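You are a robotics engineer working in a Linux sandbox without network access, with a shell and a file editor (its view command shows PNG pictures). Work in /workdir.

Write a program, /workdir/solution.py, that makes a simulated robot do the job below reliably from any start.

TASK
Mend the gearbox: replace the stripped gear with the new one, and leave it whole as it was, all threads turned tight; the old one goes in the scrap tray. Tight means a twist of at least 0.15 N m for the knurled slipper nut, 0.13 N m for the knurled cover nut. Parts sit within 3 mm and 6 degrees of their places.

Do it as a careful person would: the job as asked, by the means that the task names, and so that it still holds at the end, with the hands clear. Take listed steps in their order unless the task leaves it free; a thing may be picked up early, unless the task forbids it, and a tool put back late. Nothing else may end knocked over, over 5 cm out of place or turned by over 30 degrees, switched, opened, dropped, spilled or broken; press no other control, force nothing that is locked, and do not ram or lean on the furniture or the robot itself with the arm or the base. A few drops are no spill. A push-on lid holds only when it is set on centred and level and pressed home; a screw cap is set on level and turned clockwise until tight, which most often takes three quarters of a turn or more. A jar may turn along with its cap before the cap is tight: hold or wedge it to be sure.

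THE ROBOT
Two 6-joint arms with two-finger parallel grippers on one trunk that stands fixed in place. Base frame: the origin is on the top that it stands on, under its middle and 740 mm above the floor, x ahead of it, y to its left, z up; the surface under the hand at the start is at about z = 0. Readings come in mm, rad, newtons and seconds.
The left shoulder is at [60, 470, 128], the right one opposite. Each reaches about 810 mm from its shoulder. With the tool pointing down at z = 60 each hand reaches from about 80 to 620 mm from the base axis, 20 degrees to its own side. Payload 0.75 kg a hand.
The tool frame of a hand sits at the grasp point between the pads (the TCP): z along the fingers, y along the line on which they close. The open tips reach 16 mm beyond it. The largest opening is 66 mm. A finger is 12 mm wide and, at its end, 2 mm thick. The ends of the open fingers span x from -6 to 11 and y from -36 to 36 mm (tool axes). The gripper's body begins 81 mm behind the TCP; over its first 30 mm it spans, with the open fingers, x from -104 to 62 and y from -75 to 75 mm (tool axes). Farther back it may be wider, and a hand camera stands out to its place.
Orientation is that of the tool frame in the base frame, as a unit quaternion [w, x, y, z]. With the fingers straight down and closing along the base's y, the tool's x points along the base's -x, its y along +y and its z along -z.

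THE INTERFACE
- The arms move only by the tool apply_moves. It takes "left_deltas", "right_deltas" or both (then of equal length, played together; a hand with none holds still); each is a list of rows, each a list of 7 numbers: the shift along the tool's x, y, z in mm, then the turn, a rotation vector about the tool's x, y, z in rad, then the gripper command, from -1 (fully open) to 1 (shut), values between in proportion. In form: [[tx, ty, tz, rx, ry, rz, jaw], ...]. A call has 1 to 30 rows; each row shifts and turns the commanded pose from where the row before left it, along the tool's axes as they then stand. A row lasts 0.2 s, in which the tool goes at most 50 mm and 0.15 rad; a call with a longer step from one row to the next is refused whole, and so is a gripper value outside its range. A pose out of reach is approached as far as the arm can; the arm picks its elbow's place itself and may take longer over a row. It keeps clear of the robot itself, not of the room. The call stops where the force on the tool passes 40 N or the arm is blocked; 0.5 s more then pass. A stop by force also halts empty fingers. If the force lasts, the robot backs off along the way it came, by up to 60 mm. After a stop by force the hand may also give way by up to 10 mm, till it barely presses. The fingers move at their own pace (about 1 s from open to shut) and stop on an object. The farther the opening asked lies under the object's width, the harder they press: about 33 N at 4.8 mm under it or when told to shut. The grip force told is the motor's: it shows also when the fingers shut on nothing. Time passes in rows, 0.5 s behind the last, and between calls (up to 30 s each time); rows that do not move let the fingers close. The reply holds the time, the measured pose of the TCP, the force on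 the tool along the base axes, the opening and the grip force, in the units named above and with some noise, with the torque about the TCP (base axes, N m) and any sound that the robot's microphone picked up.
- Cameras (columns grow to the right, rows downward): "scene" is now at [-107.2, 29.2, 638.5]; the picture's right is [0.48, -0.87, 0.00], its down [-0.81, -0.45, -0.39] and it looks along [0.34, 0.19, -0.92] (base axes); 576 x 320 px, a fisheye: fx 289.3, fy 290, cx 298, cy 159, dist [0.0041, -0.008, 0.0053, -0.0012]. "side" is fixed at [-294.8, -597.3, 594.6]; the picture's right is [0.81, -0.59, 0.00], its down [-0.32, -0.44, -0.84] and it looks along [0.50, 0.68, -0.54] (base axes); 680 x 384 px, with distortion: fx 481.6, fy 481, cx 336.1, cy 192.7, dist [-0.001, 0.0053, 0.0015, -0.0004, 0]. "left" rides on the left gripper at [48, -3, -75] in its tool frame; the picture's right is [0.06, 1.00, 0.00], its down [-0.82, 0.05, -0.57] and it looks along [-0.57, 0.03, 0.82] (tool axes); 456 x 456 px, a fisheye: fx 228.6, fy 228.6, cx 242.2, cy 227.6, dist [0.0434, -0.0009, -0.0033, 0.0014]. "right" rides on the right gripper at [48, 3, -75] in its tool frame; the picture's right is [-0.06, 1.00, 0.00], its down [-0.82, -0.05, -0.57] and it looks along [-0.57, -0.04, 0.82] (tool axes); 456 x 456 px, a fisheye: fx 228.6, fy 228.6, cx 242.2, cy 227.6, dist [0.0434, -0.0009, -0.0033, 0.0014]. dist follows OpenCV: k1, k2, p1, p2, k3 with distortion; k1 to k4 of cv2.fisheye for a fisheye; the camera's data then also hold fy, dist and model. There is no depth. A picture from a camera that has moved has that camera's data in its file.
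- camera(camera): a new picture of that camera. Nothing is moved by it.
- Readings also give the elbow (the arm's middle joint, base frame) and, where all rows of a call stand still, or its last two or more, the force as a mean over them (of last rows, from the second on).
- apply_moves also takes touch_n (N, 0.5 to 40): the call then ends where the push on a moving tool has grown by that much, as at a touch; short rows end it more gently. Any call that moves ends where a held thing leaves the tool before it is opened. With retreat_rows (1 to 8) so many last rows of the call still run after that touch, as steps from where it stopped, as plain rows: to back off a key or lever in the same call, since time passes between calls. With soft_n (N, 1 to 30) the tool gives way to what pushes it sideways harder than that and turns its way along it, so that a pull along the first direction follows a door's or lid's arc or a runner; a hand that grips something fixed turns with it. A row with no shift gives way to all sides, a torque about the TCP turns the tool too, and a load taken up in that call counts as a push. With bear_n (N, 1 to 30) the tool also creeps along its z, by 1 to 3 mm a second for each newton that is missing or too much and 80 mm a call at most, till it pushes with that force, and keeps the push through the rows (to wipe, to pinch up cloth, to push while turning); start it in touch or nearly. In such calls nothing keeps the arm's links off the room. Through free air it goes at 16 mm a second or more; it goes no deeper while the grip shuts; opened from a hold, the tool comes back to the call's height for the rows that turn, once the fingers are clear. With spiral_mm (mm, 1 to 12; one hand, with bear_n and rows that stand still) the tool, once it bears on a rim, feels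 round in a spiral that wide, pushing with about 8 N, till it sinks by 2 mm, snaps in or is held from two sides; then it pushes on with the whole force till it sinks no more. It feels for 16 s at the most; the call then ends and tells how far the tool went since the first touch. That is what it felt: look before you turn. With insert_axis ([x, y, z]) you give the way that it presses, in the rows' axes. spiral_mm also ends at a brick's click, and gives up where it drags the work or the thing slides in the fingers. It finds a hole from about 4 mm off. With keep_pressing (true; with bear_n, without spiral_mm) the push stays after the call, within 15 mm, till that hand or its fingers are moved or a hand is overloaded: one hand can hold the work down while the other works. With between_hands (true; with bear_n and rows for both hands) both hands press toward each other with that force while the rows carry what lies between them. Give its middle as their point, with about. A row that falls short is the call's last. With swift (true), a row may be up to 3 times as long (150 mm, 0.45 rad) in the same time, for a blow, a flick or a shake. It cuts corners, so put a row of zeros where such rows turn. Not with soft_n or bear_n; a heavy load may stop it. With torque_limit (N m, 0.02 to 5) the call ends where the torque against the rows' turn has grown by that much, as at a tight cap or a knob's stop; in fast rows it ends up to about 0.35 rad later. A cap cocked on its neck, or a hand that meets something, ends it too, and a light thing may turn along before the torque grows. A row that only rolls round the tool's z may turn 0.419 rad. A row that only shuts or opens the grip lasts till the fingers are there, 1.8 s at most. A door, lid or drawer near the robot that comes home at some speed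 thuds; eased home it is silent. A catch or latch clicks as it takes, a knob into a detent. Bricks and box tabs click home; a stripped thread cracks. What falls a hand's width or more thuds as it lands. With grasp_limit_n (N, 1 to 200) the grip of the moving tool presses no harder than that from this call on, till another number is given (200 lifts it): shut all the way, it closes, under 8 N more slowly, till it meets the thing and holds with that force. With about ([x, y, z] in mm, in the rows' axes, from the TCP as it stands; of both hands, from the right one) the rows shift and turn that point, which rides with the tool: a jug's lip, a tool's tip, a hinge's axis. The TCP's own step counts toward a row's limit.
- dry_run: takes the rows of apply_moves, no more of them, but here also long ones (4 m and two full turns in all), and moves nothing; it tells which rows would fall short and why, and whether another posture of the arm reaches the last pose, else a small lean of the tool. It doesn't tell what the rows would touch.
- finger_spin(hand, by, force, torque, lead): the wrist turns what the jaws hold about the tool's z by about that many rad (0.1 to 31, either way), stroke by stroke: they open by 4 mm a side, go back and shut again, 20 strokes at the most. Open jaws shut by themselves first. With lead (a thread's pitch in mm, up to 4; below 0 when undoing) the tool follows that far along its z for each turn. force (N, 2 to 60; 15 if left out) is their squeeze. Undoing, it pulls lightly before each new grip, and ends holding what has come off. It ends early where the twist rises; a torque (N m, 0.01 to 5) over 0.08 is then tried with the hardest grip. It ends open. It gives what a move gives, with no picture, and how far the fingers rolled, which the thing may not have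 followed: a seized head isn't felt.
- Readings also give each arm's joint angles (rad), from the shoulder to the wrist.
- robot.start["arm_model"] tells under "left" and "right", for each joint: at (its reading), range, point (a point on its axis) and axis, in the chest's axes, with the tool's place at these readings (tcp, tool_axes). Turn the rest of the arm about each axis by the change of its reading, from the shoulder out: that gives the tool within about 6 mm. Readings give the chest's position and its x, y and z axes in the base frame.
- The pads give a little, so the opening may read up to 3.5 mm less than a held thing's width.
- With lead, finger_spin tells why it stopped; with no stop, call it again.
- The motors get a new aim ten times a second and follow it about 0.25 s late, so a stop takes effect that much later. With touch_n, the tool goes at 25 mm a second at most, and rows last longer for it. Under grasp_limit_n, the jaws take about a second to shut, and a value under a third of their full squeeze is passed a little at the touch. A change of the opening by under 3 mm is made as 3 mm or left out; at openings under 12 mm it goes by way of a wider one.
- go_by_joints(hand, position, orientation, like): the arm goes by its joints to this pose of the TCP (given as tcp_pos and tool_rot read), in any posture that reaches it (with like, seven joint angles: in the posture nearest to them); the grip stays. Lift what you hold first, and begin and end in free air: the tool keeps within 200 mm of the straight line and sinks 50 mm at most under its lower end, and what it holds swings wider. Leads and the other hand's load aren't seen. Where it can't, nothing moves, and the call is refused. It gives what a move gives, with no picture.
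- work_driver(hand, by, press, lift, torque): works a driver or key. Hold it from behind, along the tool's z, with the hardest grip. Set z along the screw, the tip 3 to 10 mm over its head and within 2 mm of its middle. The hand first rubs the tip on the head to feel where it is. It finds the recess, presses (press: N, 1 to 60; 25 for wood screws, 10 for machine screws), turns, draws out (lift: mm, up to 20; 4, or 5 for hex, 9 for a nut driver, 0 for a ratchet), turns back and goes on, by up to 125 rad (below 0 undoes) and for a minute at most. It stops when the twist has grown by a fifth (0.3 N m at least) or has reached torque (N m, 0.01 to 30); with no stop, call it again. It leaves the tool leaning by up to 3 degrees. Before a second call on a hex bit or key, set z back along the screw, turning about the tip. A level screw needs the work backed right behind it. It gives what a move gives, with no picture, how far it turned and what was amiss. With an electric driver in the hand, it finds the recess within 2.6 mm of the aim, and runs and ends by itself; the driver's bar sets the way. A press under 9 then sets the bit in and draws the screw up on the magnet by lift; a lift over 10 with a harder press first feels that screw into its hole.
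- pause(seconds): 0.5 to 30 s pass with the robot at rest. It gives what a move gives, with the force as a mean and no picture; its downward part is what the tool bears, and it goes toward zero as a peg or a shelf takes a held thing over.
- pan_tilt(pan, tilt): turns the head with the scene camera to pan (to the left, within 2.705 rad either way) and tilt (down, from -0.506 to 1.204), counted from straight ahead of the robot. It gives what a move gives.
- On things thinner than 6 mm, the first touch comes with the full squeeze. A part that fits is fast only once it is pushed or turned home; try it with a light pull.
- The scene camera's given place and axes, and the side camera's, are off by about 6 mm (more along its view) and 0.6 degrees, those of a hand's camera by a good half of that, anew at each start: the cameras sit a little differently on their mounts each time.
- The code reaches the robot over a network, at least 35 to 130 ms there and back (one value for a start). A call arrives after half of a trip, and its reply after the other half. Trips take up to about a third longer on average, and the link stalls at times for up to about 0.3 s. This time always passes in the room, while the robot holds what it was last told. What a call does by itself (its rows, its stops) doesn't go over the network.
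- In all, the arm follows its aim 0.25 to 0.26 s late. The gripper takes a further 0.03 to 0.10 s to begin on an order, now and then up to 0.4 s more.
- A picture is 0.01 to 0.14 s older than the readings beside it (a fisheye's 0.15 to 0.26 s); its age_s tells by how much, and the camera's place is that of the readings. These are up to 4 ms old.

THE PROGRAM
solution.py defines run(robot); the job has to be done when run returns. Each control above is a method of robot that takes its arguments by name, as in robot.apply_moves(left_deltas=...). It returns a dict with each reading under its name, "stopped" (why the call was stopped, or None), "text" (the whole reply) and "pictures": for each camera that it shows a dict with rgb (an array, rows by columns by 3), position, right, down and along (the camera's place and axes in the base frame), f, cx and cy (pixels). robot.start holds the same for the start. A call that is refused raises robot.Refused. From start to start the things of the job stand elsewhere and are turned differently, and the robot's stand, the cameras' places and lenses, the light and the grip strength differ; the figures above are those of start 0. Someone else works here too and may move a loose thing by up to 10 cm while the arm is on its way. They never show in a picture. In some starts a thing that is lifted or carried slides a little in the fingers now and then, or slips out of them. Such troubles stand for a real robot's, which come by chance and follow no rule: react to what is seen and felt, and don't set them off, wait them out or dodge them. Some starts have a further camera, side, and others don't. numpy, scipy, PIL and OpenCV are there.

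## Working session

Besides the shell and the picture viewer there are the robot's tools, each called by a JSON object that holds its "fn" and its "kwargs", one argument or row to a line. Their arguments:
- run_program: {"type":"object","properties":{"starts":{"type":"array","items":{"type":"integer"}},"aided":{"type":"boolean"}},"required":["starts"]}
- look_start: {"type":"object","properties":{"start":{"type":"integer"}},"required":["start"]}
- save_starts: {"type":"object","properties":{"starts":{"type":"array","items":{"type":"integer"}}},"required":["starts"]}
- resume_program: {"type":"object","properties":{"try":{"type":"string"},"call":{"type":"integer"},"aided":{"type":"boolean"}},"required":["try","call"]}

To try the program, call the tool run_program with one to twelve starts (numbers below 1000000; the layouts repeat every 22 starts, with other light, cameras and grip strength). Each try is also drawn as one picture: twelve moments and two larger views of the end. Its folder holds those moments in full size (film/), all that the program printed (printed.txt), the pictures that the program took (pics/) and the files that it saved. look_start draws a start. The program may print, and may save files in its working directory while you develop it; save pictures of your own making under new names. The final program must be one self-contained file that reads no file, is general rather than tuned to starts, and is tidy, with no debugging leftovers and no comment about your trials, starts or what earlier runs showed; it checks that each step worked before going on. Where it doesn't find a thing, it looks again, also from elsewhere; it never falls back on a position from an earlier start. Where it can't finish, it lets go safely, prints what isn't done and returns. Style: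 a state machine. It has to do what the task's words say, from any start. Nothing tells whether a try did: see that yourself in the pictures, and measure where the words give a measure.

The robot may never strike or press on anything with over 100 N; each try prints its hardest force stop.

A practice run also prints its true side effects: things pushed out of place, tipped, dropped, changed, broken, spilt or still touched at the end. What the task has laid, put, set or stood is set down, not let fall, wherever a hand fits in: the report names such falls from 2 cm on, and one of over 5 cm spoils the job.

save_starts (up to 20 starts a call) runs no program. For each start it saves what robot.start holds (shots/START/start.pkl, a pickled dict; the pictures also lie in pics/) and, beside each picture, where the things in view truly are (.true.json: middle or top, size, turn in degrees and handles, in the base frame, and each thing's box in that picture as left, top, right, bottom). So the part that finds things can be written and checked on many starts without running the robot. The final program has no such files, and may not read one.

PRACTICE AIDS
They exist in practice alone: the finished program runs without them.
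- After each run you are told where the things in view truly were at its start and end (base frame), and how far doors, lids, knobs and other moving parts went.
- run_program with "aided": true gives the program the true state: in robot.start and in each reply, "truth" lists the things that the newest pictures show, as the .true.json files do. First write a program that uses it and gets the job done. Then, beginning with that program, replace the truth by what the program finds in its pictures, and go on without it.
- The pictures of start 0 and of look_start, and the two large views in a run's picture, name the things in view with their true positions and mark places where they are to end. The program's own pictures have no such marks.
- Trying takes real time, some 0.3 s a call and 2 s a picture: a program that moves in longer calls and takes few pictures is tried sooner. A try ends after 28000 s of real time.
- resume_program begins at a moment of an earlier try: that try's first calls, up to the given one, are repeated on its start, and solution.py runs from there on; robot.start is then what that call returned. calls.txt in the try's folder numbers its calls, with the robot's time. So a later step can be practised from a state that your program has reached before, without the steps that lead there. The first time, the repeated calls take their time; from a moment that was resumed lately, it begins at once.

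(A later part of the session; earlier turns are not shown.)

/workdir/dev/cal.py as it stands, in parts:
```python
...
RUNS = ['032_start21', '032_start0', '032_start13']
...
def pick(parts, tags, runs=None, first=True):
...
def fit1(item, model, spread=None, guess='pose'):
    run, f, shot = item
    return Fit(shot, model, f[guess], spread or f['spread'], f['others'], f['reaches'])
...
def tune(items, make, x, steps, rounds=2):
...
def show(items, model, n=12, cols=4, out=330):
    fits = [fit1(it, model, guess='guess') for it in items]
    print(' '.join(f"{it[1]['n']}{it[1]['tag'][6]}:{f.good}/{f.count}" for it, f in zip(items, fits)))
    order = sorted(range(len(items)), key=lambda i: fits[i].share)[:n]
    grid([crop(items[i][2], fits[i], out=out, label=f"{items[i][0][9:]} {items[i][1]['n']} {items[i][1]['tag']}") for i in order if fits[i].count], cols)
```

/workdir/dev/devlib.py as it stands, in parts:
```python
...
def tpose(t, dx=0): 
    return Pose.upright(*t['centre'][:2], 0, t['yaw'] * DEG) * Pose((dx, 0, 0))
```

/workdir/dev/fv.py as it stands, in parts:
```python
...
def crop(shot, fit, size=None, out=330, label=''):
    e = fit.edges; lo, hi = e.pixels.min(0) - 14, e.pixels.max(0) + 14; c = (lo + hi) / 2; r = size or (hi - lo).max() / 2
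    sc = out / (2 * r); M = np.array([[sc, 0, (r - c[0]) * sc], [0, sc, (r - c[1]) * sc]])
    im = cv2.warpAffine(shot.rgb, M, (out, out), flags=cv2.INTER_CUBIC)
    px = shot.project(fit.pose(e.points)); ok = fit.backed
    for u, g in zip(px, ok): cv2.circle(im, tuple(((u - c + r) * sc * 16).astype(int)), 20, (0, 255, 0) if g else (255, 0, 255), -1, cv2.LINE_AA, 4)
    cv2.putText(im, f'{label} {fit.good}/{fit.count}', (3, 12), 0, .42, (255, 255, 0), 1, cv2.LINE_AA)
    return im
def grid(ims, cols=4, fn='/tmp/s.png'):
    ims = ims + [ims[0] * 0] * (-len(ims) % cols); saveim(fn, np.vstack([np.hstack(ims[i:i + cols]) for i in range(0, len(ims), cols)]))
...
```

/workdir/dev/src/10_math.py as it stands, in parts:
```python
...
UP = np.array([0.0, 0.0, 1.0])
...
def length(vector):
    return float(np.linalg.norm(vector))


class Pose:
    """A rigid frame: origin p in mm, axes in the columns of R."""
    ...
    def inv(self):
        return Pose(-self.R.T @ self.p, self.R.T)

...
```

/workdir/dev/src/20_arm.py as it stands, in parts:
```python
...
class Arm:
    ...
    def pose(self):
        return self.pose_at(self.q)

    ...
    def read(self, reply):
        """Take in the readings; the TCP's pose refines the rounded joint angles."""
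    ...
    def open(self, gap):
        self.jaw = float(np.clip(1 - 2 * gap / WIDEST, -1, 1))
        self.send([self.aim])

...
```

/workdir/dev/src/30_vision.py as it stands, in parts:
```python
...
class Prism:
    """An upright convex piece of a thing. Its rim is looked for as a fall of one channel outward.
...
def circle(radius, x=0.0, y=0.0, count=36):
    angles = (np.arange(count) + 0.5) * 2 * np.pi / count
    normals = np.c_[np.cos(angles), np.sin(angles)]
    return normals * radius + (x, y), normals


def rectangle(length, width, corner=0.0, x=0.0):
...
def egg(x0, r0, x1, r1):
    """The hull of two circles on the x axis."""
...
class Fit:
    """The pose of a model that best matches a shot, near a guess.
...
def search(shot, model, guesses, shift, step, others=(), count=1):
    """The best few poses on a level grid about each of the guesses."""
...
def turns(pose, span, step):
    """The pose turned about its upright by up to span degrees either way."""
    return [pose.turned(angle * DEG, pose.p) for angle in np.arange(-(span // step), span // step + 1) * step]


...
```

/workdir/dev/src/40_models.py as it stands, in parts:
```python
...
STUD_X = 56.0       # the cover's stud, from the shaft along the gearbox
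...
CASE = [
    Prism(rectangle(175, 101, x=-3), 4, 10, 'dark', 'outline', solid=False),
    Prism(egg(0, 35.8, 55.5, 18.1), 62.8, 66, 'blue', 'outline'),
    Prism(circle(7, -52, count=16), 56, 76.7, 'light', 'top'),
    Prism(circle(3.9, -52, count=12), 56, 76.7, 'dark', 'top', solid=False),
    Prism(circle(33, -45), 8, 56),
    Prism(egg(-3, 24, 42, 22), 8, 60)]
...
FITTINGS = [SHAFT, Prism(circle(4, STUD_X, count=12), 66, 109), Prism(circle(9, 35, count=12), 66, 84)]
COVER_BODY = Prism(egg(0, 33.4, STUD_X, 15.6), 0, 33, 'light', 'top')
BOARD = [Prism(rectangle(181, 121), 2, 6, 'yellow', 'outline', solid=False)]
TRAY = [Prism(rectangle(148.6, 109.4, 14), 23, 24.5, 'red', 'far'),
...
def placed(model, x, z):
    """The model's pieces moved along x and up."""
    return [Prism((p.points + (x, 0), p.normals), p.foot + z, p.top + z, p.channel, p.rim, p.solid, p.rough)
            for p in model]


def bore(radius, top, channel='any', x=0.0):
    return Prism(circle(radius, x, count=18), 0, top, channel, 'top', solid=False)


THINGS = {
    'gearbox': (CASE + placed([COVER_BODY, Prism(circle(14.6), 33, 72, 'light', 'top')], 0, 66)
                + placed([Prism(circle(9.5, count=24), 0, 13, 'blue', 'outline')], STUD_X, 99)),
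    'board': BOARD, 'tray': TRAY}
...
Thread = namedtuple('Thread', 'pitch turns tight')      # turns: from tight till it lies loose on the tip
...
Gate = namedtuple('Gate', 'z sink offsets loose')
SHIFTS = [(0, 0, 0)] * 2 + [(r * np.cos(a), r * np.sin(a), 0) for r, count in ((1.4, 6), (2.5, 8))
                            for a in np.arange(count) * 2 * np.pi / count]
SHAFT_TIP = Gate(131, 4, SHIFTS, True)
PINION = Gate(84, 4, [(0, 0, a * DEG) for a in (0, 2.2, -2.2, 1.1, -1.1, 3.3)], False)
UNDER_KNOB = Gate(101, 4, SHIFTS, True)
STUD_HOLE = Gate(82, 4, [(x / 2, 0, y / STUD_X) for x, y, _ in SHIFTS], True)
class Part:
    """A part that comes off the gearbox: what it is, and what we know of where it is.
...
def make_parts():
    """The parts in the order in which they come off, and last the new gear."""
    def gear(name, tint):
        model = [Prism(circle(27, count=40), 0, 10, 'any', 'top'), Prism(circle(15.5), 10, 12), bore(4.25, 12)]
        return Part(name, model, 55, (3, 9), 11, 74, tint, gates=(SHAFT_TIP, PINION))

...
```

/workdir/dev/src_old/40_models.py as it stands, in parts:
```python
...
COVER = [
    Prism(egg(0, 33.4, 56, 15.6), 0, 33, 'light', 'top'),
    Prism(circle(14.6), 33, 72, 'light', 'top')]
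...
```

View /tmp/s.png

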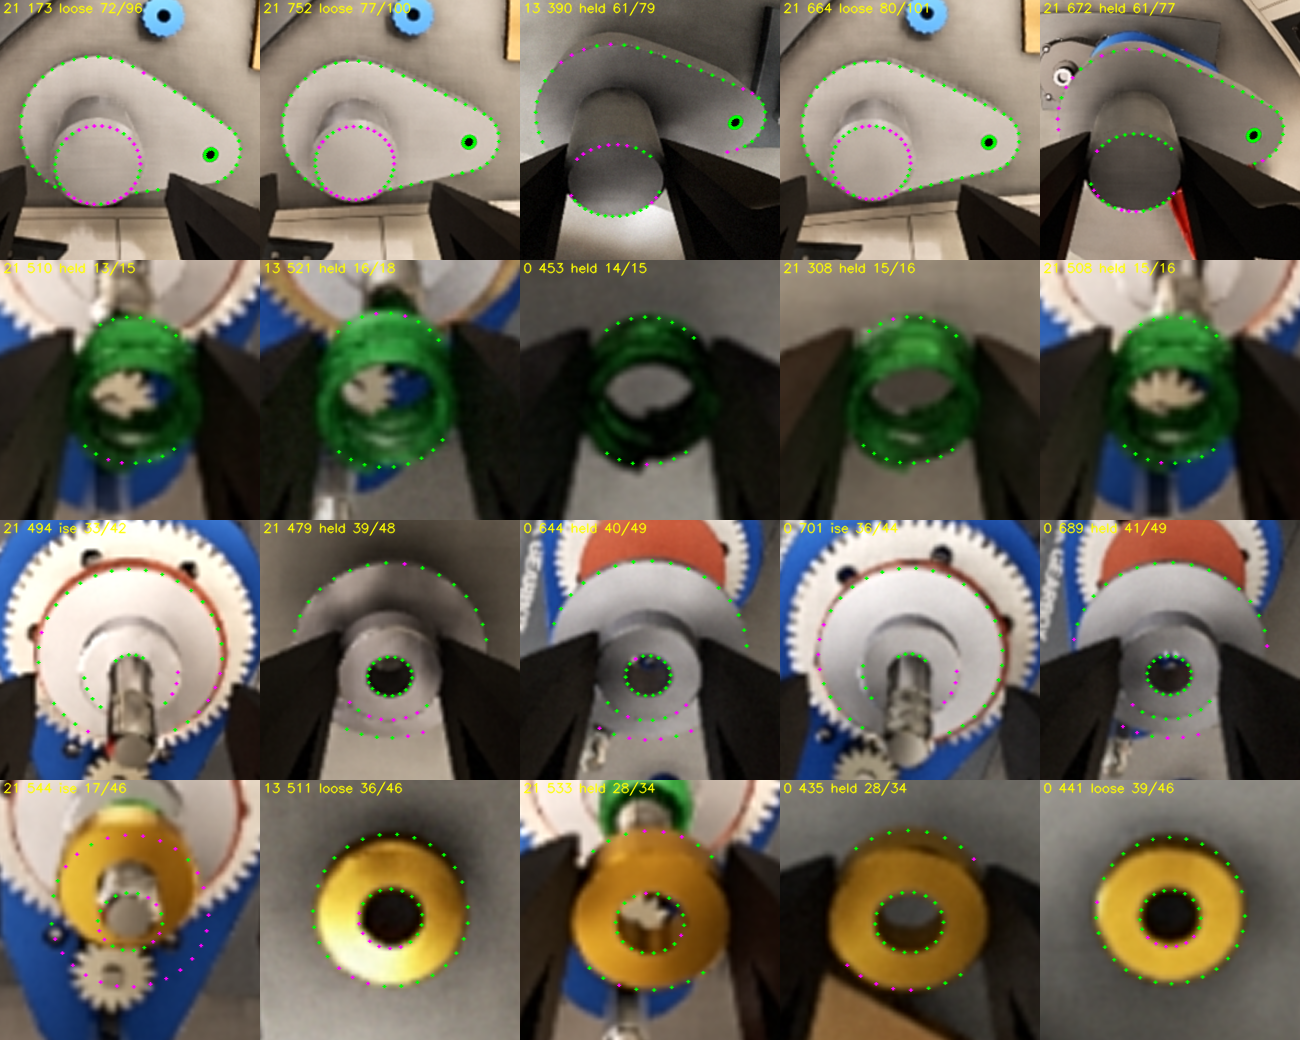

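```bash
cd /workdir/dev; python - <<'E'
p='src/40_models.py'; s=open(p).read()
a=s.index("    def gear(name, tint):")
s=s[:a]+'''    def gear(name, radius, rough, tint):
        model = [Prism(circle(radius, count=40), 0, 7.5, 'any', 'top', rough=rough),
                 Prism(circle(15.7, count=24), 7.5, 11.8, 'any', 'far'), bore(3.95, 11.8, 'dark')]
        return Part(name, model, 55, (2.5, 8), 11, 74, tint, gates=(SHAFT_TIP, PINION))

    return [
        Part('cover nut', [Prism(circle(9.3, count=28), 4, 13, 'blue', 'outline'), bore(2.8, 13)],
             19, (4, 13), 13, 99, (25, 70, 150), STUD_X, [Gate(108.5, 1.3, SHIFTS, True)], Thread(1.0, 6.5, 0.13)),
        Part('cover', COVER + [bore(2.95, 33, 'dark', STUD_X)],
             32.3, (52, 70), 33, 66, None, 0, (UNDER_KNOB, STUD_HOLE)),
        Part('slipper nut', [Prism(circle(11, count=28), 3.2, 10.7, 'red', 'outline'), bore(4, 11)],
             21.8, (3, 11), 11, 121, (220, 35, 25), 0, [Gate(131, 1.3, SHIFTS, True)], Thread(1.25, 6.3, 0.15)),
        Part('collar', [Prism(circle(10.2, count=28), 2.6, 6.2, 'yellow', 'outline'), bore(4.15, 7)],
             19, (1.5, 7), 7, 114, (220, 160, 45)),
        Part('spring', [Prism(circle(6.75, count=32), 3.5, 12, 'green', 'outline', rough=0.4)],
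             13.8, (4, 12), 11.5, 101, (40, 120, 50)),
        Part('pressure plate', [Prism(circle(19), 0, 3.1, 'any', 'top'),
                                Prism(circle(9.2, count=24), 3.1, 11.2, 'any', 'far'), bore(4.05, 11)],
             18.6, (6, 11), 7, 90, (180, 175, 175)),
        Part('friction disc', [Prism(circle(20.6), 1, 3.8, 'red', 'outline'), bore(4.15, 4)],
             39.5, (-0.5, 4), 4, 86, (210, 85, 50)),
        gear('stripped gear', 26.6, 1.6, (200, 165, 105)), gear('new gear', 27.7, 1.0, (240, 235, 225))]
'''
s=s.replace("COVER_BODY = Prism(egg(0, 33.4, STUD_X, 15.6), 0, 33, 'light', 'top')\n",
"""COVER = [Prism(egg(0, 32.9, STUD_X, 15.5), 0, 33, 'any', 'top'), Prism(circle(16.2), 33, 69),
         Prism(circle(14.5, count=24), 69, 72.2, 'any', 'top', rough=0.3)]
""")
s=s.replace("""    'gearbox': (CASE + placed([COVER_BODY, Prism(circle(14.6), 33, 72, 'light', 'top')], 0, 66)
""","""    'gearbox': (CASE + placed([Prism(egg(0, 33.4, STUD_X, 15.6), 0, 33, 'light', 'top'),
                               Prism(circle(14.6), 33, 72, 'light', 'top')], 0, 66)
""")
open(p,'w').write(s)
E
cat > /tmp/q.py <<'E'
exec(open('cal.py').read())
ims = []
P = make_parts()
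items = pick(['cover nut'], ['sight_gearbox'])
def model(ch, cover, nut=None):
    m = [Prism(rectangle(175, 101, x=-3), 4, 10, ch, 'outline', solid=False)] + CASE[1:]
    if cover: m = m + placed(COVER, 0, 66)
    if nut is not None: m = m + placed(P[0].model[:1], STUD_X, 99 + nut)
    return placed(m, 0, -100)
for name, m in (('dark', model('dark', 0)), ('any', model('any', 0)), ('dark+cover', model('dark', 1)), ('any+cover', model('any', 1))):
    fits = []
    for run, f, shot in items:
        others = [o for o in f['others'] if not ('cover' in name and len(o[0]) == 3 and o[0][1].top == 72)]
        fits.append(Fit(shot, m, f['guess'], f['spread'], others))
    print(name)
    for run in RUNS:
        I = [i for i, it in enumerate(items) if it[0] == run]
        st = np.array([fits[i].pose((STUD_X, 0, 5))[:2] - tpose(items[i][1]['truth']['gearbox case'], 3)((STUD_X, 0, 0))[:2] for i in I])
        print('  ', run, 'share min %.2f mean %.2f' % (min(fits[i].share for i in I), np.mean([fits[i].share for i in I])), 'good min', min(fits[i].good for i in I), 'stud', st.mean(0), st.std(0), 'step', np.diff(st, axis=0).std(0))
for run in RUNS:
    I = sorted([i for i, it in enumerate(items) if it[0] == run], key=lambda i: fits[i].share)
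    for i in I[:2] + I[-1:]: ims.append(crop(items[i][2], fits[i], out=400, label=f"{items[i][0][9:]} {items[i][1]['n']}"))
grid(ims, 3)
E
time OMP_NUM_THREADS=1 python /tmp/q.py
```

```text
dark
   032_start21 share min 0.71 mean 0.83 good min 24 stud [0.8  0.82] [0.2  0.59] step [0.3  0.61]
   032_start0 share min 0.40 mean 0.70 good min 14 stud [-0.66  0.87] [0.69 0.81] step [0.27 0.73]
   032_start13 share min 0.58 mean 0.69 good min 29 stud [-2.27  1.18] [0.48 0.86] step [0.4  0.92]
any
   032_start21 share min 0.63 mean 0.80 good min 22 stud [0.16 2.1 ] [0.26 0.82] step [0.45 1.09]
   032_start0 share min 0.42 mean 0.69 good min 14 stud [-0.31  1.44] [0.91 0.98] step [0.48 1.04]
   032_start13 share min 0.43 mean 0.58 good min 22 stud [-2.35  0.31] [0.47 1.23] step [0.43 1.66]
dark+cover
   032_start21 share min 0.51 mean 0.60 good min 41 stud [0.77 0.58] [0.26 0.51] step [0.36 0.62]
   032_start0 share min 0.49 mean 0.61 good min 41 stud [-0.31  1.11] [0.69 0.68] step [0.32 0.59]
   032_start13 share min 0.34 mean 0.52 good min 29 stud [-2.59  0.43] [0.47 1.05] step [0.44 1.29]
any+cover
   032_start21 share min 0.48 mean 0.63 good min 39 stud [0.68 0.63] [0.26 0.54] step [0.33 0.61]
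   032_start0 share min 0.52 mean 0.63 good min 44 stud [-0.02  1.52] [0.82 0.74] step [0.32 0.65]
   032_start13 share min 0.37 mean 0.53 good min 31 stud [-2.71  0.02] [0.45 1.27] step [0.39 1.64]
real	0m13.357s
user	0m11.132s
sys	0m0.571s
```

View /tmp/s.png

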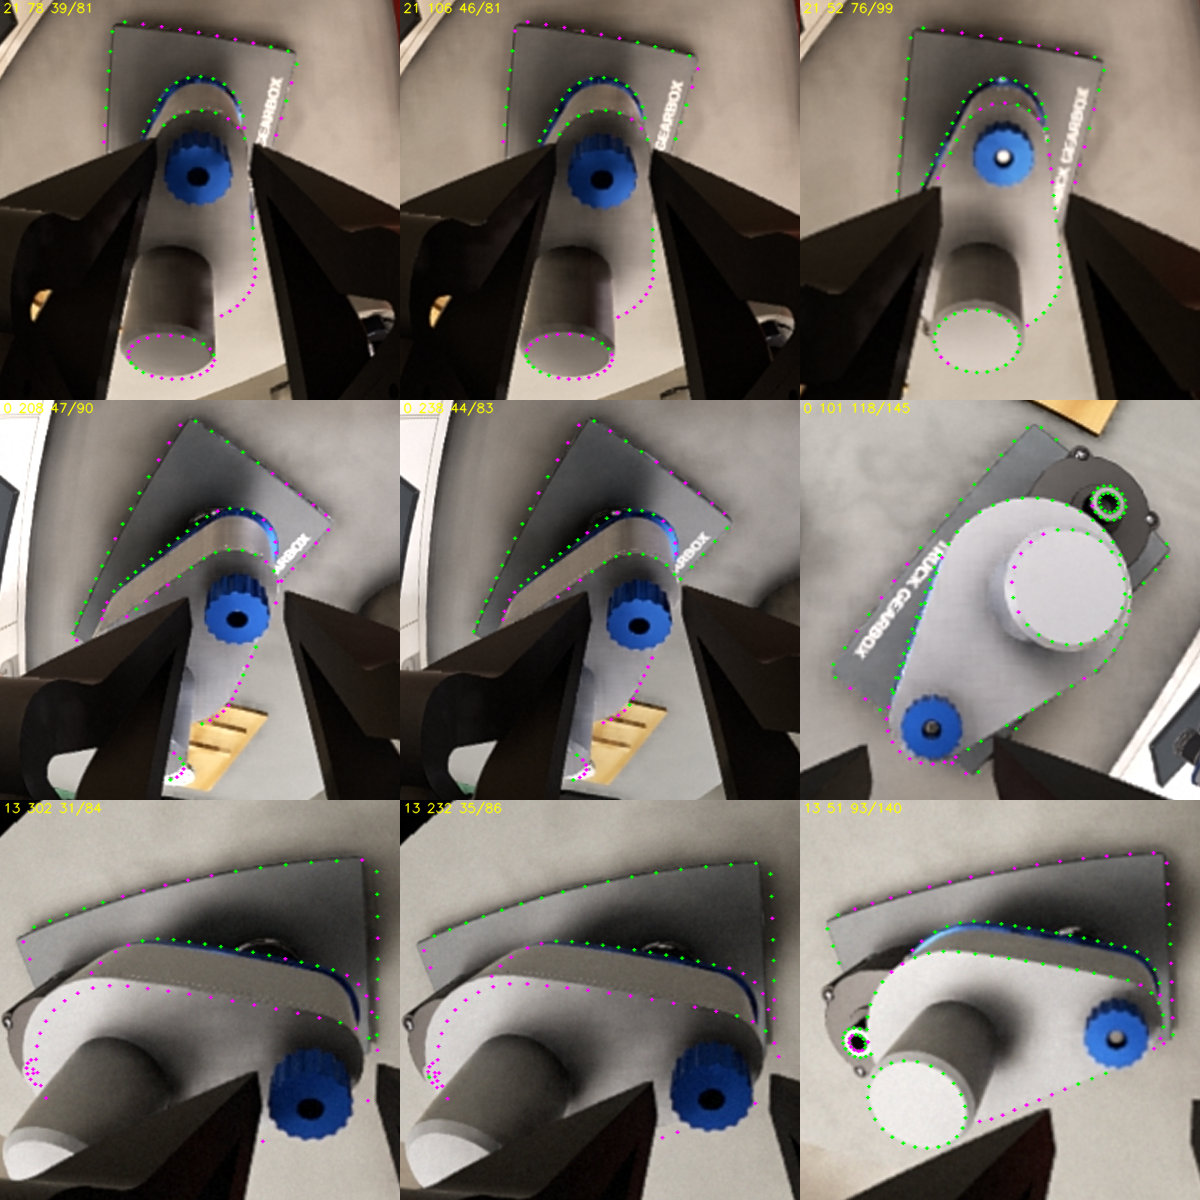

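```bash
cd /workdir/dev; cat > /tmp/q.py <<'E'
exec(open('cal.py').read())
P = make_parts()
items = pick([p.name for p in P[1:]], ['sight_gearbox'])[::3]
print(len(items))
def make(x0, x1, w, foot, top, r0, xe, r1, ef, et, hx, hr, ht, br):
    return placed([Prism(rectangle(x1 - x0, w, x=(x0 + x1) / 2), foot, top, 'dark', 'outline', solid=False),
    Prism(egg(0, r0, xe, r1), ef, et, 'blue', 'outline'),
    Prism(circle(hr, hx, count=16), 56, ht, 'light', 'top'),
    Prism(circle(br, hx, count=12), 56, ht, 'dark', 'top', solid=False)] + CASE[4:], 0, -100)
x = tune(items, make, [-90.5, 84.5, 101, 4, 10, 35.8, 55.5, 18.1, 62.8, 66, -52, 7, 76.7, 3.9], [.4, .4, .5, 1, 1, .2, .3, .2, .5, 0, .3, .2, .5, .15])
show(items, make(*x), 6, 3, 420)
E
time OMP_NUM_THREADS=1 python /tmp/q.py
```

```text
37
[-90.9, 84.9, 101, 3, 10, 35.4, 54.9, 17.7, 59.3, 66, -51.7, 6.8, 77.7, 4.2] 0.757
[-90.5, 84.9, 101, 3, 10, 35.2, 55.2, 17.5, 59.3, 66, -51.4, 6.8, 77.7, 4.2] 0.791
157g:65/80 179g:75/96 211g:71/80 242g:74/83 281g:101/104 317g:111/114 336g:103/107 418g:76/82 454g:83/86 481g:90/94 508g:98/101 533g:99/101 558g:71/73 580g:67/72 608g:65/69 633g:64/68 672g:69/73 739g:78/80 283g:53/73 310g:85/93 342g:87/92 370g:91/95 404g:90/94 444g:101/107 465g:86/99 501g:92/103 581g:79/80 619g:83/88 644g:85/92 701g:97/102 399g:64/71 420g:59/62 453g:64/66 496g:101/109 516g:90/100 551g:115/122 573g:47/49
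real	1m6.802s
user	1m1.530s
sys	0m0.402s
```

View /tmp/s.png

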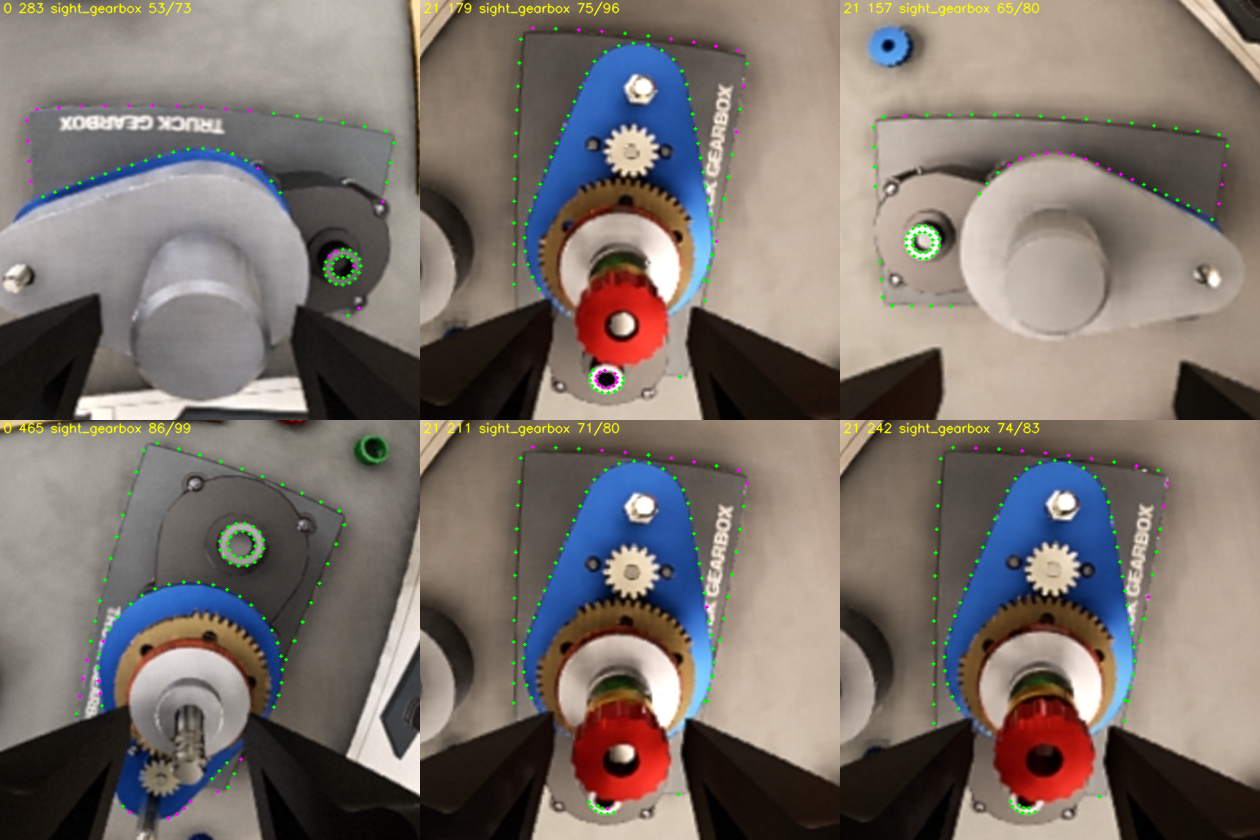

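```bash
cd /workdir/dev; python - <<'E'
p='src/40_models.py'; s=open(p).read()
s=s.replace('''    Prism(rectangle(175, 101, x=-3), 4, 10, 'dark', 'outline', solid=False),
    Prism(egg(0, 35.8, 55.5, 18.1), 62.8, 66, 'blue', 'outline'),
    Prism(circle(7, -52, count=16), 56, 76.7, 'light', 'top'),
    Prism(circle(3.9, -52, count=12), 56, 76.7, 'dark', 'top', solid=False),
''','''    Prism(rectangle(175.4, 101, x=-2.8), 3, 10, 'dark', 'outline', solid=False, rough=0.3),
    Prism(egg(0, 35.2, 55.2, 17.5), 59.5, 66, 'blue', 'outline'),
    Prism(circle(6.8, -51.5, count=16), 56, 77.7, 'light', 'top'),
    Prism(circle(4.2, -51.5, count=12), 56, 77.7, 'dark', 'top', solid=False),
''')
open(p,'w').write(s)
E
cat > /tmp/q.py <<'E'
exec(open('cal.py').read())
P = {p.name: p for p in make_parts()}
for name in ('cover nut', 'slipper nut'):
    p = P[name]; items = pick([name], ['sight_gearbox'])
    for run in RUNS:
        rows = []
        for _, f, shot in [it for it in items if it[0] == run]:
            nut = [o for o in f['others'] if o[0][0].channel == p.model[0].channel and abs(np.linalg.norm(o[0][0].points[0]) - p.radius) < .3 and abs(o[1].p[2] - p.seat - 4) < 5.5]
            if not nut: continue
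            z = nut[0][1].p[2]; others = [o for o in f['others'] if o is not nut[0]]
            g = search(shot, placed(CASE, 0, -100), turns(f['guess'], 4, 1), 6, 1, f['others'])[0]
            box = Fit(shot, placed(CASE, 0, -100), g, f['spread'], f['others'])
            at = box.pose * Pose((p.x, 0, z - 100))
            nf = Fit(shot, p.model, at, [3, 3, .01, .001, .001, .001], ())
            nz = Fit(shot, p.model, at, [3, 3, 4, .001, .001, .001], ())
            t = f['truth'].get('knurled ' + name)
            both = Fit(shot, placed(CASE + placed(p.model[:1], p.x, z), 0, -100), f['guess'], f['spread'], others)
            rows.append([*(box.pose.inv() * nf.pose).p[:2] - (p.x, 0), nf.share, box.share, both.share, nz.pose.p[2] - z, z - t['foot_top_z'][0], *(shot.camera.R.T @ (nf.pose.p - at.p))[:2], length((both.pose * Pose((p.x, 0, z - 100))).p - nf.pose.p)])
        rows = np.array(rows); print(name, run, len(rows), '\n  mean', rows.mean(0), '\n  std ', rows.std(0), '\n  min ', rows.min(0), '\n  max ', rows.max(0))
E
time OMP_NUM_THREADS=1 python /tmp/q.py
```

```text
cover nut 032_start21 10 
  mean [ 0.59  0.22  0.82  0.86  0.78  2.11  0.15 -0.12 -0.5   0.34] 
  std  [0.28 0.24 0.06 0.05 0.08 0.63 0.27 0.2  0.26 0.08] 
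  min  [-0.2  -0.4   0.72  0.76  0.67  0.39 -0.28 -0.45 -0.71  0.19] 
  max  [0.85 0.58 0.96 0.95 0.97 2.94 0.56 0.36 0.22 0.45]
cover nut 032_start0 32 
  mean [ 0.46  0.52  0.82  0.69  0.67  1.51  0.14  0.21 -0.61  0.41] 
  std  [0.7  0.45 0.07 0.12 0.09 0.59 0.3  0.53 0.31 0.16] 
  min  [-1.57 -0.04  0.67  0.19  0.45 -0.31 -0.34 -0.84 -1.2   0.08] 
  max  [1.18 1.74 1.   0.83 0.9  2.89 0.77 1.49 0.79 0.85]
cover nut 032_start13 39 
  mean [ 0.16  1.29  0.79  0.77  0.61  0.65  0.04  0.04 -0.94  0.54] 
  std  [0.23 0.18 0.06 0.06 0.05 0.33 0.29 0.24 0.13 0.45] 
  min  [-0.78  0.92  0.59  0.64  0.51 -0.06 -0.45 -0.95 -1.21  0.14] 
  max  [ 0.6   1.77  0.96  0.86  0.77  1.76  0.53  0.48 -0.66  2.89]
slipper nut 032_start21 19 
  mean [-0.03  0.27  0.81  0.92  0.87 -0.03 -0.36 -0.26  0.2   0.21] 
  std  [0.24 0.24 0.05 0.04 0.04 0.59 0.55 0.19 0.15 0.1 ] 
  min  [-0.39 -0.09  0.7   0.8   0.8  -1.15 -1.52 -0.59 -0.12  0.04] 
  max  [0.45 0.66 0.87 0.99 0.95 1.08 0.3  0.06 0.48 0.41]
slipper nut 032_start0 12 
  mean [-0.14  0.24  0.77  0.95  0.91 -2.18  0.12  0.17 -0.18  0.2 ] 
  std  [0.11 0.08 0.04 0.02 0.02 0.31 0.3  0.05 0.11 0.06] 
  min  [-0.32  0.11  0.7   0.92  0.87 -2.6  -0.39  0.1  -0.36  0.1 ] 
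  max  [ 0.06  0.39  0.83  0.98  0.93 -1.43  0.66  0.26  0.01  0.3 ]
slipper nut 032_start13 9 
  mean [ 0.3  -0.46  0.7   0.96  0.86 -2.03  0.12  0.05 -0.45  0.27] 
  std  [0.07 0.13 0.06 0.02 0.02 0.44 0.18 0.06 0.11 0.06] 
  min  [ 0.21 -0.71  0.61  0.93  0.83 -2.67 -0.17 -0.05 -0.67  0.18] 
  max  [ 0.43 -0.2   0.78  0.98  0.89 -1.37  0.39  0.13 -0.24  0.36]
real	0m18.522s
user	0m17.042s
sys	0m0.946s
```

```bash
cd /workdir/dev; cat > /tmp/q.py <<'E'
exec(open('cal.py').read())
ims = []
def sh(items, model, n=4):
    fits = [fit1(it, model, guess='guess') for it in items]
    print(' '.join(f"{it[1]['n']}{it[1]['tag'][6]}:{f.good}/{f.count}" for it, f in zip(items, fits)))
    for i in sorted(range(len(items)), key=lambda i: fits[i].share)[:n]: ims.append(crop(items[i][2], fits[i], out=260, label=f"{items[i][0][9:]} {items[i][1]['n']} {items[i][1]['tag'][6:]}"))
T = ['sight_loose', 'sight_held']
for name, ch, x0 in (('cover nut', 'blue', [9.3, 4, 13, 2.8, 13]), ('slipper nut', 'red', [11, 3.2, 10.7, 4, 11]), ('friction disc', 'red', [20.6, 1, 3.8, 4.15, 4])):
    items = pick([name], T)
    def make(r, foot, top, rb, tb): return [Prism(circle(r, count=28), foot, top, ch, 'outline', rough=.15), bore(rb, tb)]
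    x = tune(items, make, x0, [.1, .4, .4, .1, 0]); sh(items, make(*x), 5)
grid(ims, 5)
E
time OMP_NUM_THREADS=1 python /tmp/q.py
```

```text
[9.3, 3.2, 12.6, 3.0, 13] 0.882
[9.4, 3.2, 12.6, 3.0, 13] 0.882
146h:35/36 148h:36/36 154l:45/46 269h:36/36 271h:36/36 277l:46/46 371h:37/38 373h:38/38 379l:46/46
[11, 3.2, 10.7, 4, 11] 0.816
[11, 3.2, 10.7, 4, 11] 0.816
267h:35/36 270h:35/36 276l:46/46 547l:46/46 549l:46/46 555h:36/36 558h:34/36 560h:30/36 412h:35/36 415h:36/36 421l:46/46 483h:32/38 486h:36/37 492l:45/46
[20.5, 0.6, 3.8, 4.15, 4] 0.901
[20.5, 0.6, 3.8, 4.15, 4] 0.901
345h:36/38 347h:38/38 353l:46/46 444l:46/46 446l:46/46 452h:38/38 454h:37/38 456h:37/38 487h:36/39 490h:39/39 496l:46/46 603l:46/46 605l:46/46 614h:38/38 617h:35/38 619h:34/38 559h:38/39 561h:38/38 567l:46/46
real	0m10.484s
user	0m9.225s
sys	0m0.294s
```

View /tmp/s.png

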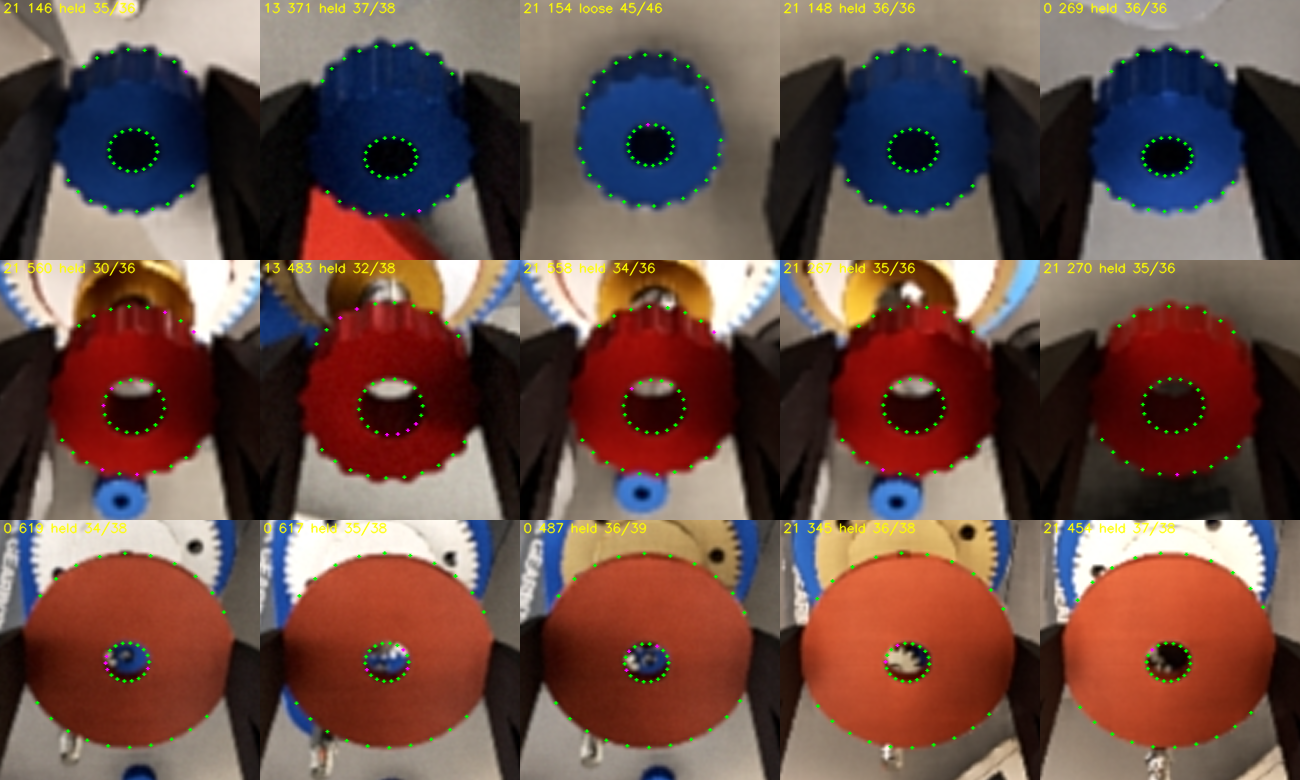

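```bash
cd /workdir/runs; for s in 21 0 13; do echo $s; grep -A8 "== set_down" 032_start$s/log.txt | grep "set_down\|press\|loose\|held" | cut -c1-140 | awk '/set_down/{printf "\n%s %s: ", $4, $5} /held/{print_=1; match($0,/foot [-0-9.]+/); a=substr($0,RSTART,RLENGTH); match($0,/z\[[-0-9.]+/); printf "%s %s | ", a, substr($0,RSTART,RLENGTH)} /press /{printf "%s->%s ", $5, $7} /loose/{printf "at %s %s", $7, $8}' | head -12; echo; done; grep "grasp miss" 032_start*/log.txt | awk '{gsub(/[\[\]]/,""); if ($5*$5+$6*$6>1.5 || $7*$7>3) print}' | cut -c1-120
```

```text
21

cover nut: foot 29.6 z[29.0 | 3.3->0.2 -0.1->0.3 at [221.4 126.9
cover t=398: foot 27.6 z[27.0 | 5.9->0.1 0.4->-0.3 at [275.9 99.1
slipper nut: foot 28.9 z[28.0 | 6.8->0.6 0.6->-0.0 at [166.6 141.0
collar t=682: foot 27.5 z[28.0 | 4.5->-0.3 0.1->-0.3 at [276.2 208.9
spring t=716: foot 27.1 z[27.0 | 5.6->0.3 0.8->-0.5 at [262.3 254.5
pressure plate: foot 25.6 z[26.0 | 5.6->0.1 1.1->-1.0 at [305.8 279.2
friction disc: foot 25.6 z[26.0 | 5.7->0.4 0.3->0.1 at [273.8 335.9
stripped gear: foot 62.1 z[62.0 | 5.3->7.1 3.1->3.9 0.2->3.8 at where it
cover t=1451: foot 24.7 z[25.0 | 7.0->0.5 0.5->0.1 at [276.4 98.0at [276.3 98.3at [276.2 98.1
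cover t=1489: foot 26.8 z[27.0 | 3.7->-0.1 -0.1->-0.0 at [277.5 97.2at [277.6 97.0at [277.3 97.2
cover t=1529: foot 26.0 z[26.0 | 4.8->1.3 1.2->0.0 at [277.0 99.7at [276.8 99.6at [277.1 99.5

0

cover nut: foot 26.9 z[25.0 | 4.7->1.9 0.4->1.5 at [194.4 -124.8
cover t=578: foot 24.7 z[18.0 | 2.2->4.2 at [243.9 275.2
slipper nut: foot 26.7 z[26.0 | 4.8->1.1 0.8->0.3 at [207.2 155.3
collar t=868: foot 26.1 z[25.0 | 5.7->0.8 2.1->-1.3 at [135.9 352.9
spring t=900: foot 24.9 z[25.0 | 5.8->2.1 2.3->-0.2 at [249.3 141.1
pressure plate: foot 24.4 z[24.0 | 4.6->1.2 1.9->-0.7 at [218.7 349.7
friction disc: foot 26.6 z[27.0 | 6.0->1.0 1.6->-0.6 at [316.6 308.0
stripped gear: foot 65.8 z[68.0 | 
stripped gear: foot 62.9 z[66.0 | 6.2->5.0 3.6->1.4 1.3->0.1 at where it
pressure plate: foot 25.1 z[24.0 | 4.6->-0.2 1.8->-2.1 at [219.7 352.9at [219.6 352.9
13

cover nut: foot 27.1 z[27.0 | 5.8->0.3 0.3->0.0 at [346.1 -152.7
cover t=640: foot 25.8 z[26.0 | 5.9->0.7 0.2->0.5 at [515.7 -208.9
slipper nut: foot 26.0 z[27.0 | 5.8->-0.4 0.5->-0.8 at [305.0 -111.9
collar t=916: foot 27.7 z[27.0 | 5.9->1.6 1.2->0.4 at [375.9 -181.7
spring t=951: foot 27.7 z[28.0 | 4.6->2.6 2.5->0.1 at [305.1 -167.3
pressure plate: foot 26.4 z[26.0 | 5.8->0.4 2.9->-2.4 0.4->-2.9 at [291.7 -339.7
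friction disc: foot 25.1 z[25.0 | 5.9->0.4 0.3->0.1 at [513.6 -293.5
stripped gear: foot 63.1 z[65.0 | 6.2->3.3 0.5->2.8 at where it
032_start0/log.txt: 105     grasp miss 1.7 0.3 1.2 0.1 -0.2 -0.0 gap 18.9 32.5
032_start0/log.txt: 189     grasp miss -1.0 0.9 -0.2 0.1 -0.0 -0.0 gap 18.9 18.0
032_start0/log.txt: 485     grasp miss -0.6 1.4 0.8 0.2 -0.0 -0.0 gap 38.6 33.0
032_start0/log.txt: 509     grasp miss 0.8 -0.3 2.0 -0.0 -0.2 -0.2 gap 54.5 32.6
032_start0/log.txt: 612     grasp miss 1.0 0.9 1.6 -0.0 0.1 0.3 gap 38.6 32.9
032_start13/log.txt: 107     grasp miss 0.4 1.2 -1.4 0.2 0.0 -0.1 gap 18.6 22.5
032_start13/log.txt: 113     grasp miss -1.4 -0.1 -0.6 -0.3 0.2 0.3 gap 18.6 22.2
032_start13/log.txt: 134     grasp miss -0.3 0.3 -1.8 -0.2 0.1 -0.0 gap 18.6 22.3
032_start13/log.txt: 154     grasp miss -0.4 -0.1 -2.0 -0.2 0.2 0.2 gap 18.8 22.0
032_start13/log.txt: 177     grasp miss -0.7 -0.1 2.8 0.2 -0.0 -0.2 gap 19.1 22.1
032_start13/log.txt: 236     grasp miss 1.4 -1.8 -0.8 0.0 0.3 -0.4 gap 18.6 22.2
032_start13/log.txt: 305     grasp miss 1.6 -2.1 -2.7 -0.1 0.1 -0.1 gap 19.1 22.2
032_start21/log.txt:  60     grasp miss 0.0 0.2 -3.3 0.6 0.0 -0.4 gap 18.8 31.9
032_start21/log.txt:  80     grasp miss -0.2 0.5 2.0 -0.1 -0.1 0.1 gap 18.8 16.8
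032_start21/log.txt: 140     grasp miss 1.6 -0.4 -0.3 -0.1 -0.1 0.1 gap 18.8 17.5
032_start21/log.txt: 205     grasp miss 1.0 -0.9 1.4 -0.2 -0.2 -0.1 gap 21.6 17.4
032_start21/log.txt: 248     grasp miss 1.2 -0.3 -0.3 0.1 -0.1 0.1 gap 22.0 17.4
032_start21/log.txt: 261     grasp miss -0.6 1.3 -0.4 0.5 0.1 -0.0 gap 21.6 17.2
032_start21/log.txt: 321     grasp miss -1.2 0.4 -0.3 -0.1 0.2 -0.1 gap 18.8 32.5
032_start21/log.txt: 529     grasp miss -0.3 2.0 -2.0 0.3 0.1 0.2 gap 18.8 31.5
032_start21/log.txt: 668     grasp miss 0.6 -1.3 -0.4 -0.1 -0.0 -0.1 gap 32.0 31.9
```

```bash
cd /workdir/dev; python - <<'E'
p='src/40_models.py'; s=open(p).read()
s=s.replace("[Prism(circle(9.3, count=28), 4, 13, 'blue', 'outline'), bore(2.8, 13)]","[Prism(circle(9.4, count=28), 3.2, 12.6, 'blue', 'outline', rough=0.15), bore(3, 13)]")
s=s.replace("[Prism(circle(11, count=28), 3.2, 10.7, 'red', 'outline'), bore(4, 11)]","[Prism(circle(11, count=28), 3.2, 10.7, 'red', 'outline', rough=0.15), bore(4, 11)]")
s=s.replace("Prism(circle(20.6), 1, 3.8, 'red', 'outline')","Prism(circle(20.5), 0.6, 3.8, 'red', 'outline')")
open(p,'w').write(s)
E
cat > /tmp/q.py <<'E'
exec(open('cal.py').read())
P = {p.name: p for p in make_parts()}
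for run in RUNS:
  print(run)
  for name, p in P.items():
    out = ''; last = None
    for it in pick([name], ['sight_loose', 'sight_held'], [run]):
        _, f, shot = it; tool = f['camera'] * f['mount'].inv()
        fit = Fit(shot, p.model, f['guess'] if f['tag'] == 'sight_held' else f['pose'], [3, 3, .05, .01, .01, .05], f['others'], (6, 4, 2.5, 2))
        if f['tag'] == 'sight_loose': last = ('l', fit.pose(UP * p.face)); out += ' L'; continue
        now = fit.pose(UP * p.face)
        prev = tool(last[1]) if last and last[0] == 'h' else f['guess'](UP * p.face)
        ray = now - shot.camera.p; now2 = now + ray * (prev[2] - now[2]) / ray[2]
        d = tool.R.T @ (now2 - prev); out += f" {f['n']}:{d[0]:.1f},{d[1]:.1f}"; last = ('h', tool.inv()(now2))
    print('  ', name, out[:330])
E
time OMP_NUM_THREADS=1 python /tmp/q.py
```

```text
032_start21
   cover nut  146:-0.5,-0.0 148:-0.0,-0.0 L
   cover  165:2.4,-0.8 167:0.4,0.1 L L L 670:0.3,-1.3 672:0.1,-0.1 676:0.0,0.3 L L L 691:0.5,0.7 693:0.0,-0.1 697:0.0,0.2 L L L 714:-0.3,-0.0 716:0.1,0.1 720:0.0,-0.0 L L L 737:0.9,0.3 739:0.1,-0.2 743:-0.2,0.2 L L L 758:-0.1,-0.5 760:0.1,0.0 764:-0.1,0.0 L
   slipper nut  267:0.9,-0.0 270:-0.1,-0.1 L L L 555:-0.2,0.0 558:0.0,0.1 560:0.1,0.0
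   collar  286:-0.0,0.2 288:0.2,0.1 L L L 531:0.0,-0.1 533:-0.1,-0.0 535:-0.0,0.1
   spring  306:0.7,-0.3 308:-0.0,-0.3 L L L 506:-0.0,-0.1 508:-0.0,0.1 510:0.3,-0.1
   pressure plate  323:0.5,-0.7 325:0.1,0.0 L L L 479:-0.2,-0.6 481:0.1,-0.0 483:0.0,0.0
   friction disc  345:0.2,-0.2 347:0.0,0.1 L L L 452:-0.2,-0.5 454:-0.1,0.0 456:0.0,-0.0
   stripped gear  363:0.1,-0.6 365:0.0,0.1 L
   new gear  L L L L L L 416:-1.0,0.7 418:0.1,0.1 420:-0.0,0.0
032_start0
   cover nut  269:0.3,0.1 271:0.0,0.1 L
   cover  290:-0.7,1.0 292:1.0,-0.4 L
   slipper nut  412:0.7,0.0 415:-0.1,-0.0 L
   collar  433:0.5,0.1 435:-0.1,0.1 L
   spring  450:1.1,-0.2 453:-0.4,-0.3 L L
   pressure plate  469:0.7,0.5 471:0.0,-0.0 L L L 640:-0.3,-0.3 642:0.0,-0.0 644:-0.1,-0.1 655:0.1,0.1 L L L L L 685:-0.3,-0.3 687:1.1,0.1 689:-0.1,-0.2
   friction disc  487:0.3,-0.5 490:0.2,-0.0 L L L 614:-0.1,-0.6 617:0.2,0.1 619:-0.2,-0.2
   stripped gear  511:-0.5,0.5 513:-0.1,0.1 520:0.0,-0.0 L
   new gear  L L 577:-1.1,0.2 579:0.1,0.0 581:-0.1,-0.0
032_start13
   cover nut  371:1.3,0.0 373:-0.0,-0.1 L
   cover  388:1.5,-0.7 390:-0.1,0.1 L
   slipper nut  483:-0.0,-0.1 486:-0.4,0.1 L
   collar  503:0.5,-0.6 505:0.1,0.2 L
   spring  521:0.9,-0.6 523:0.1,-0.0 L
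   pressure plate  539:0.1,-0.2 541:-0.1,0.1 L
   friction disc  559:0.4,-1.1 561:0.1,0.0 L
   stripped gear  577:0.3,0.3 579:0.0,0.0 L
   new gear  L L L L L L L L L
real	0m6.151s
user	0m5.107s
sys	0m0.434s
```

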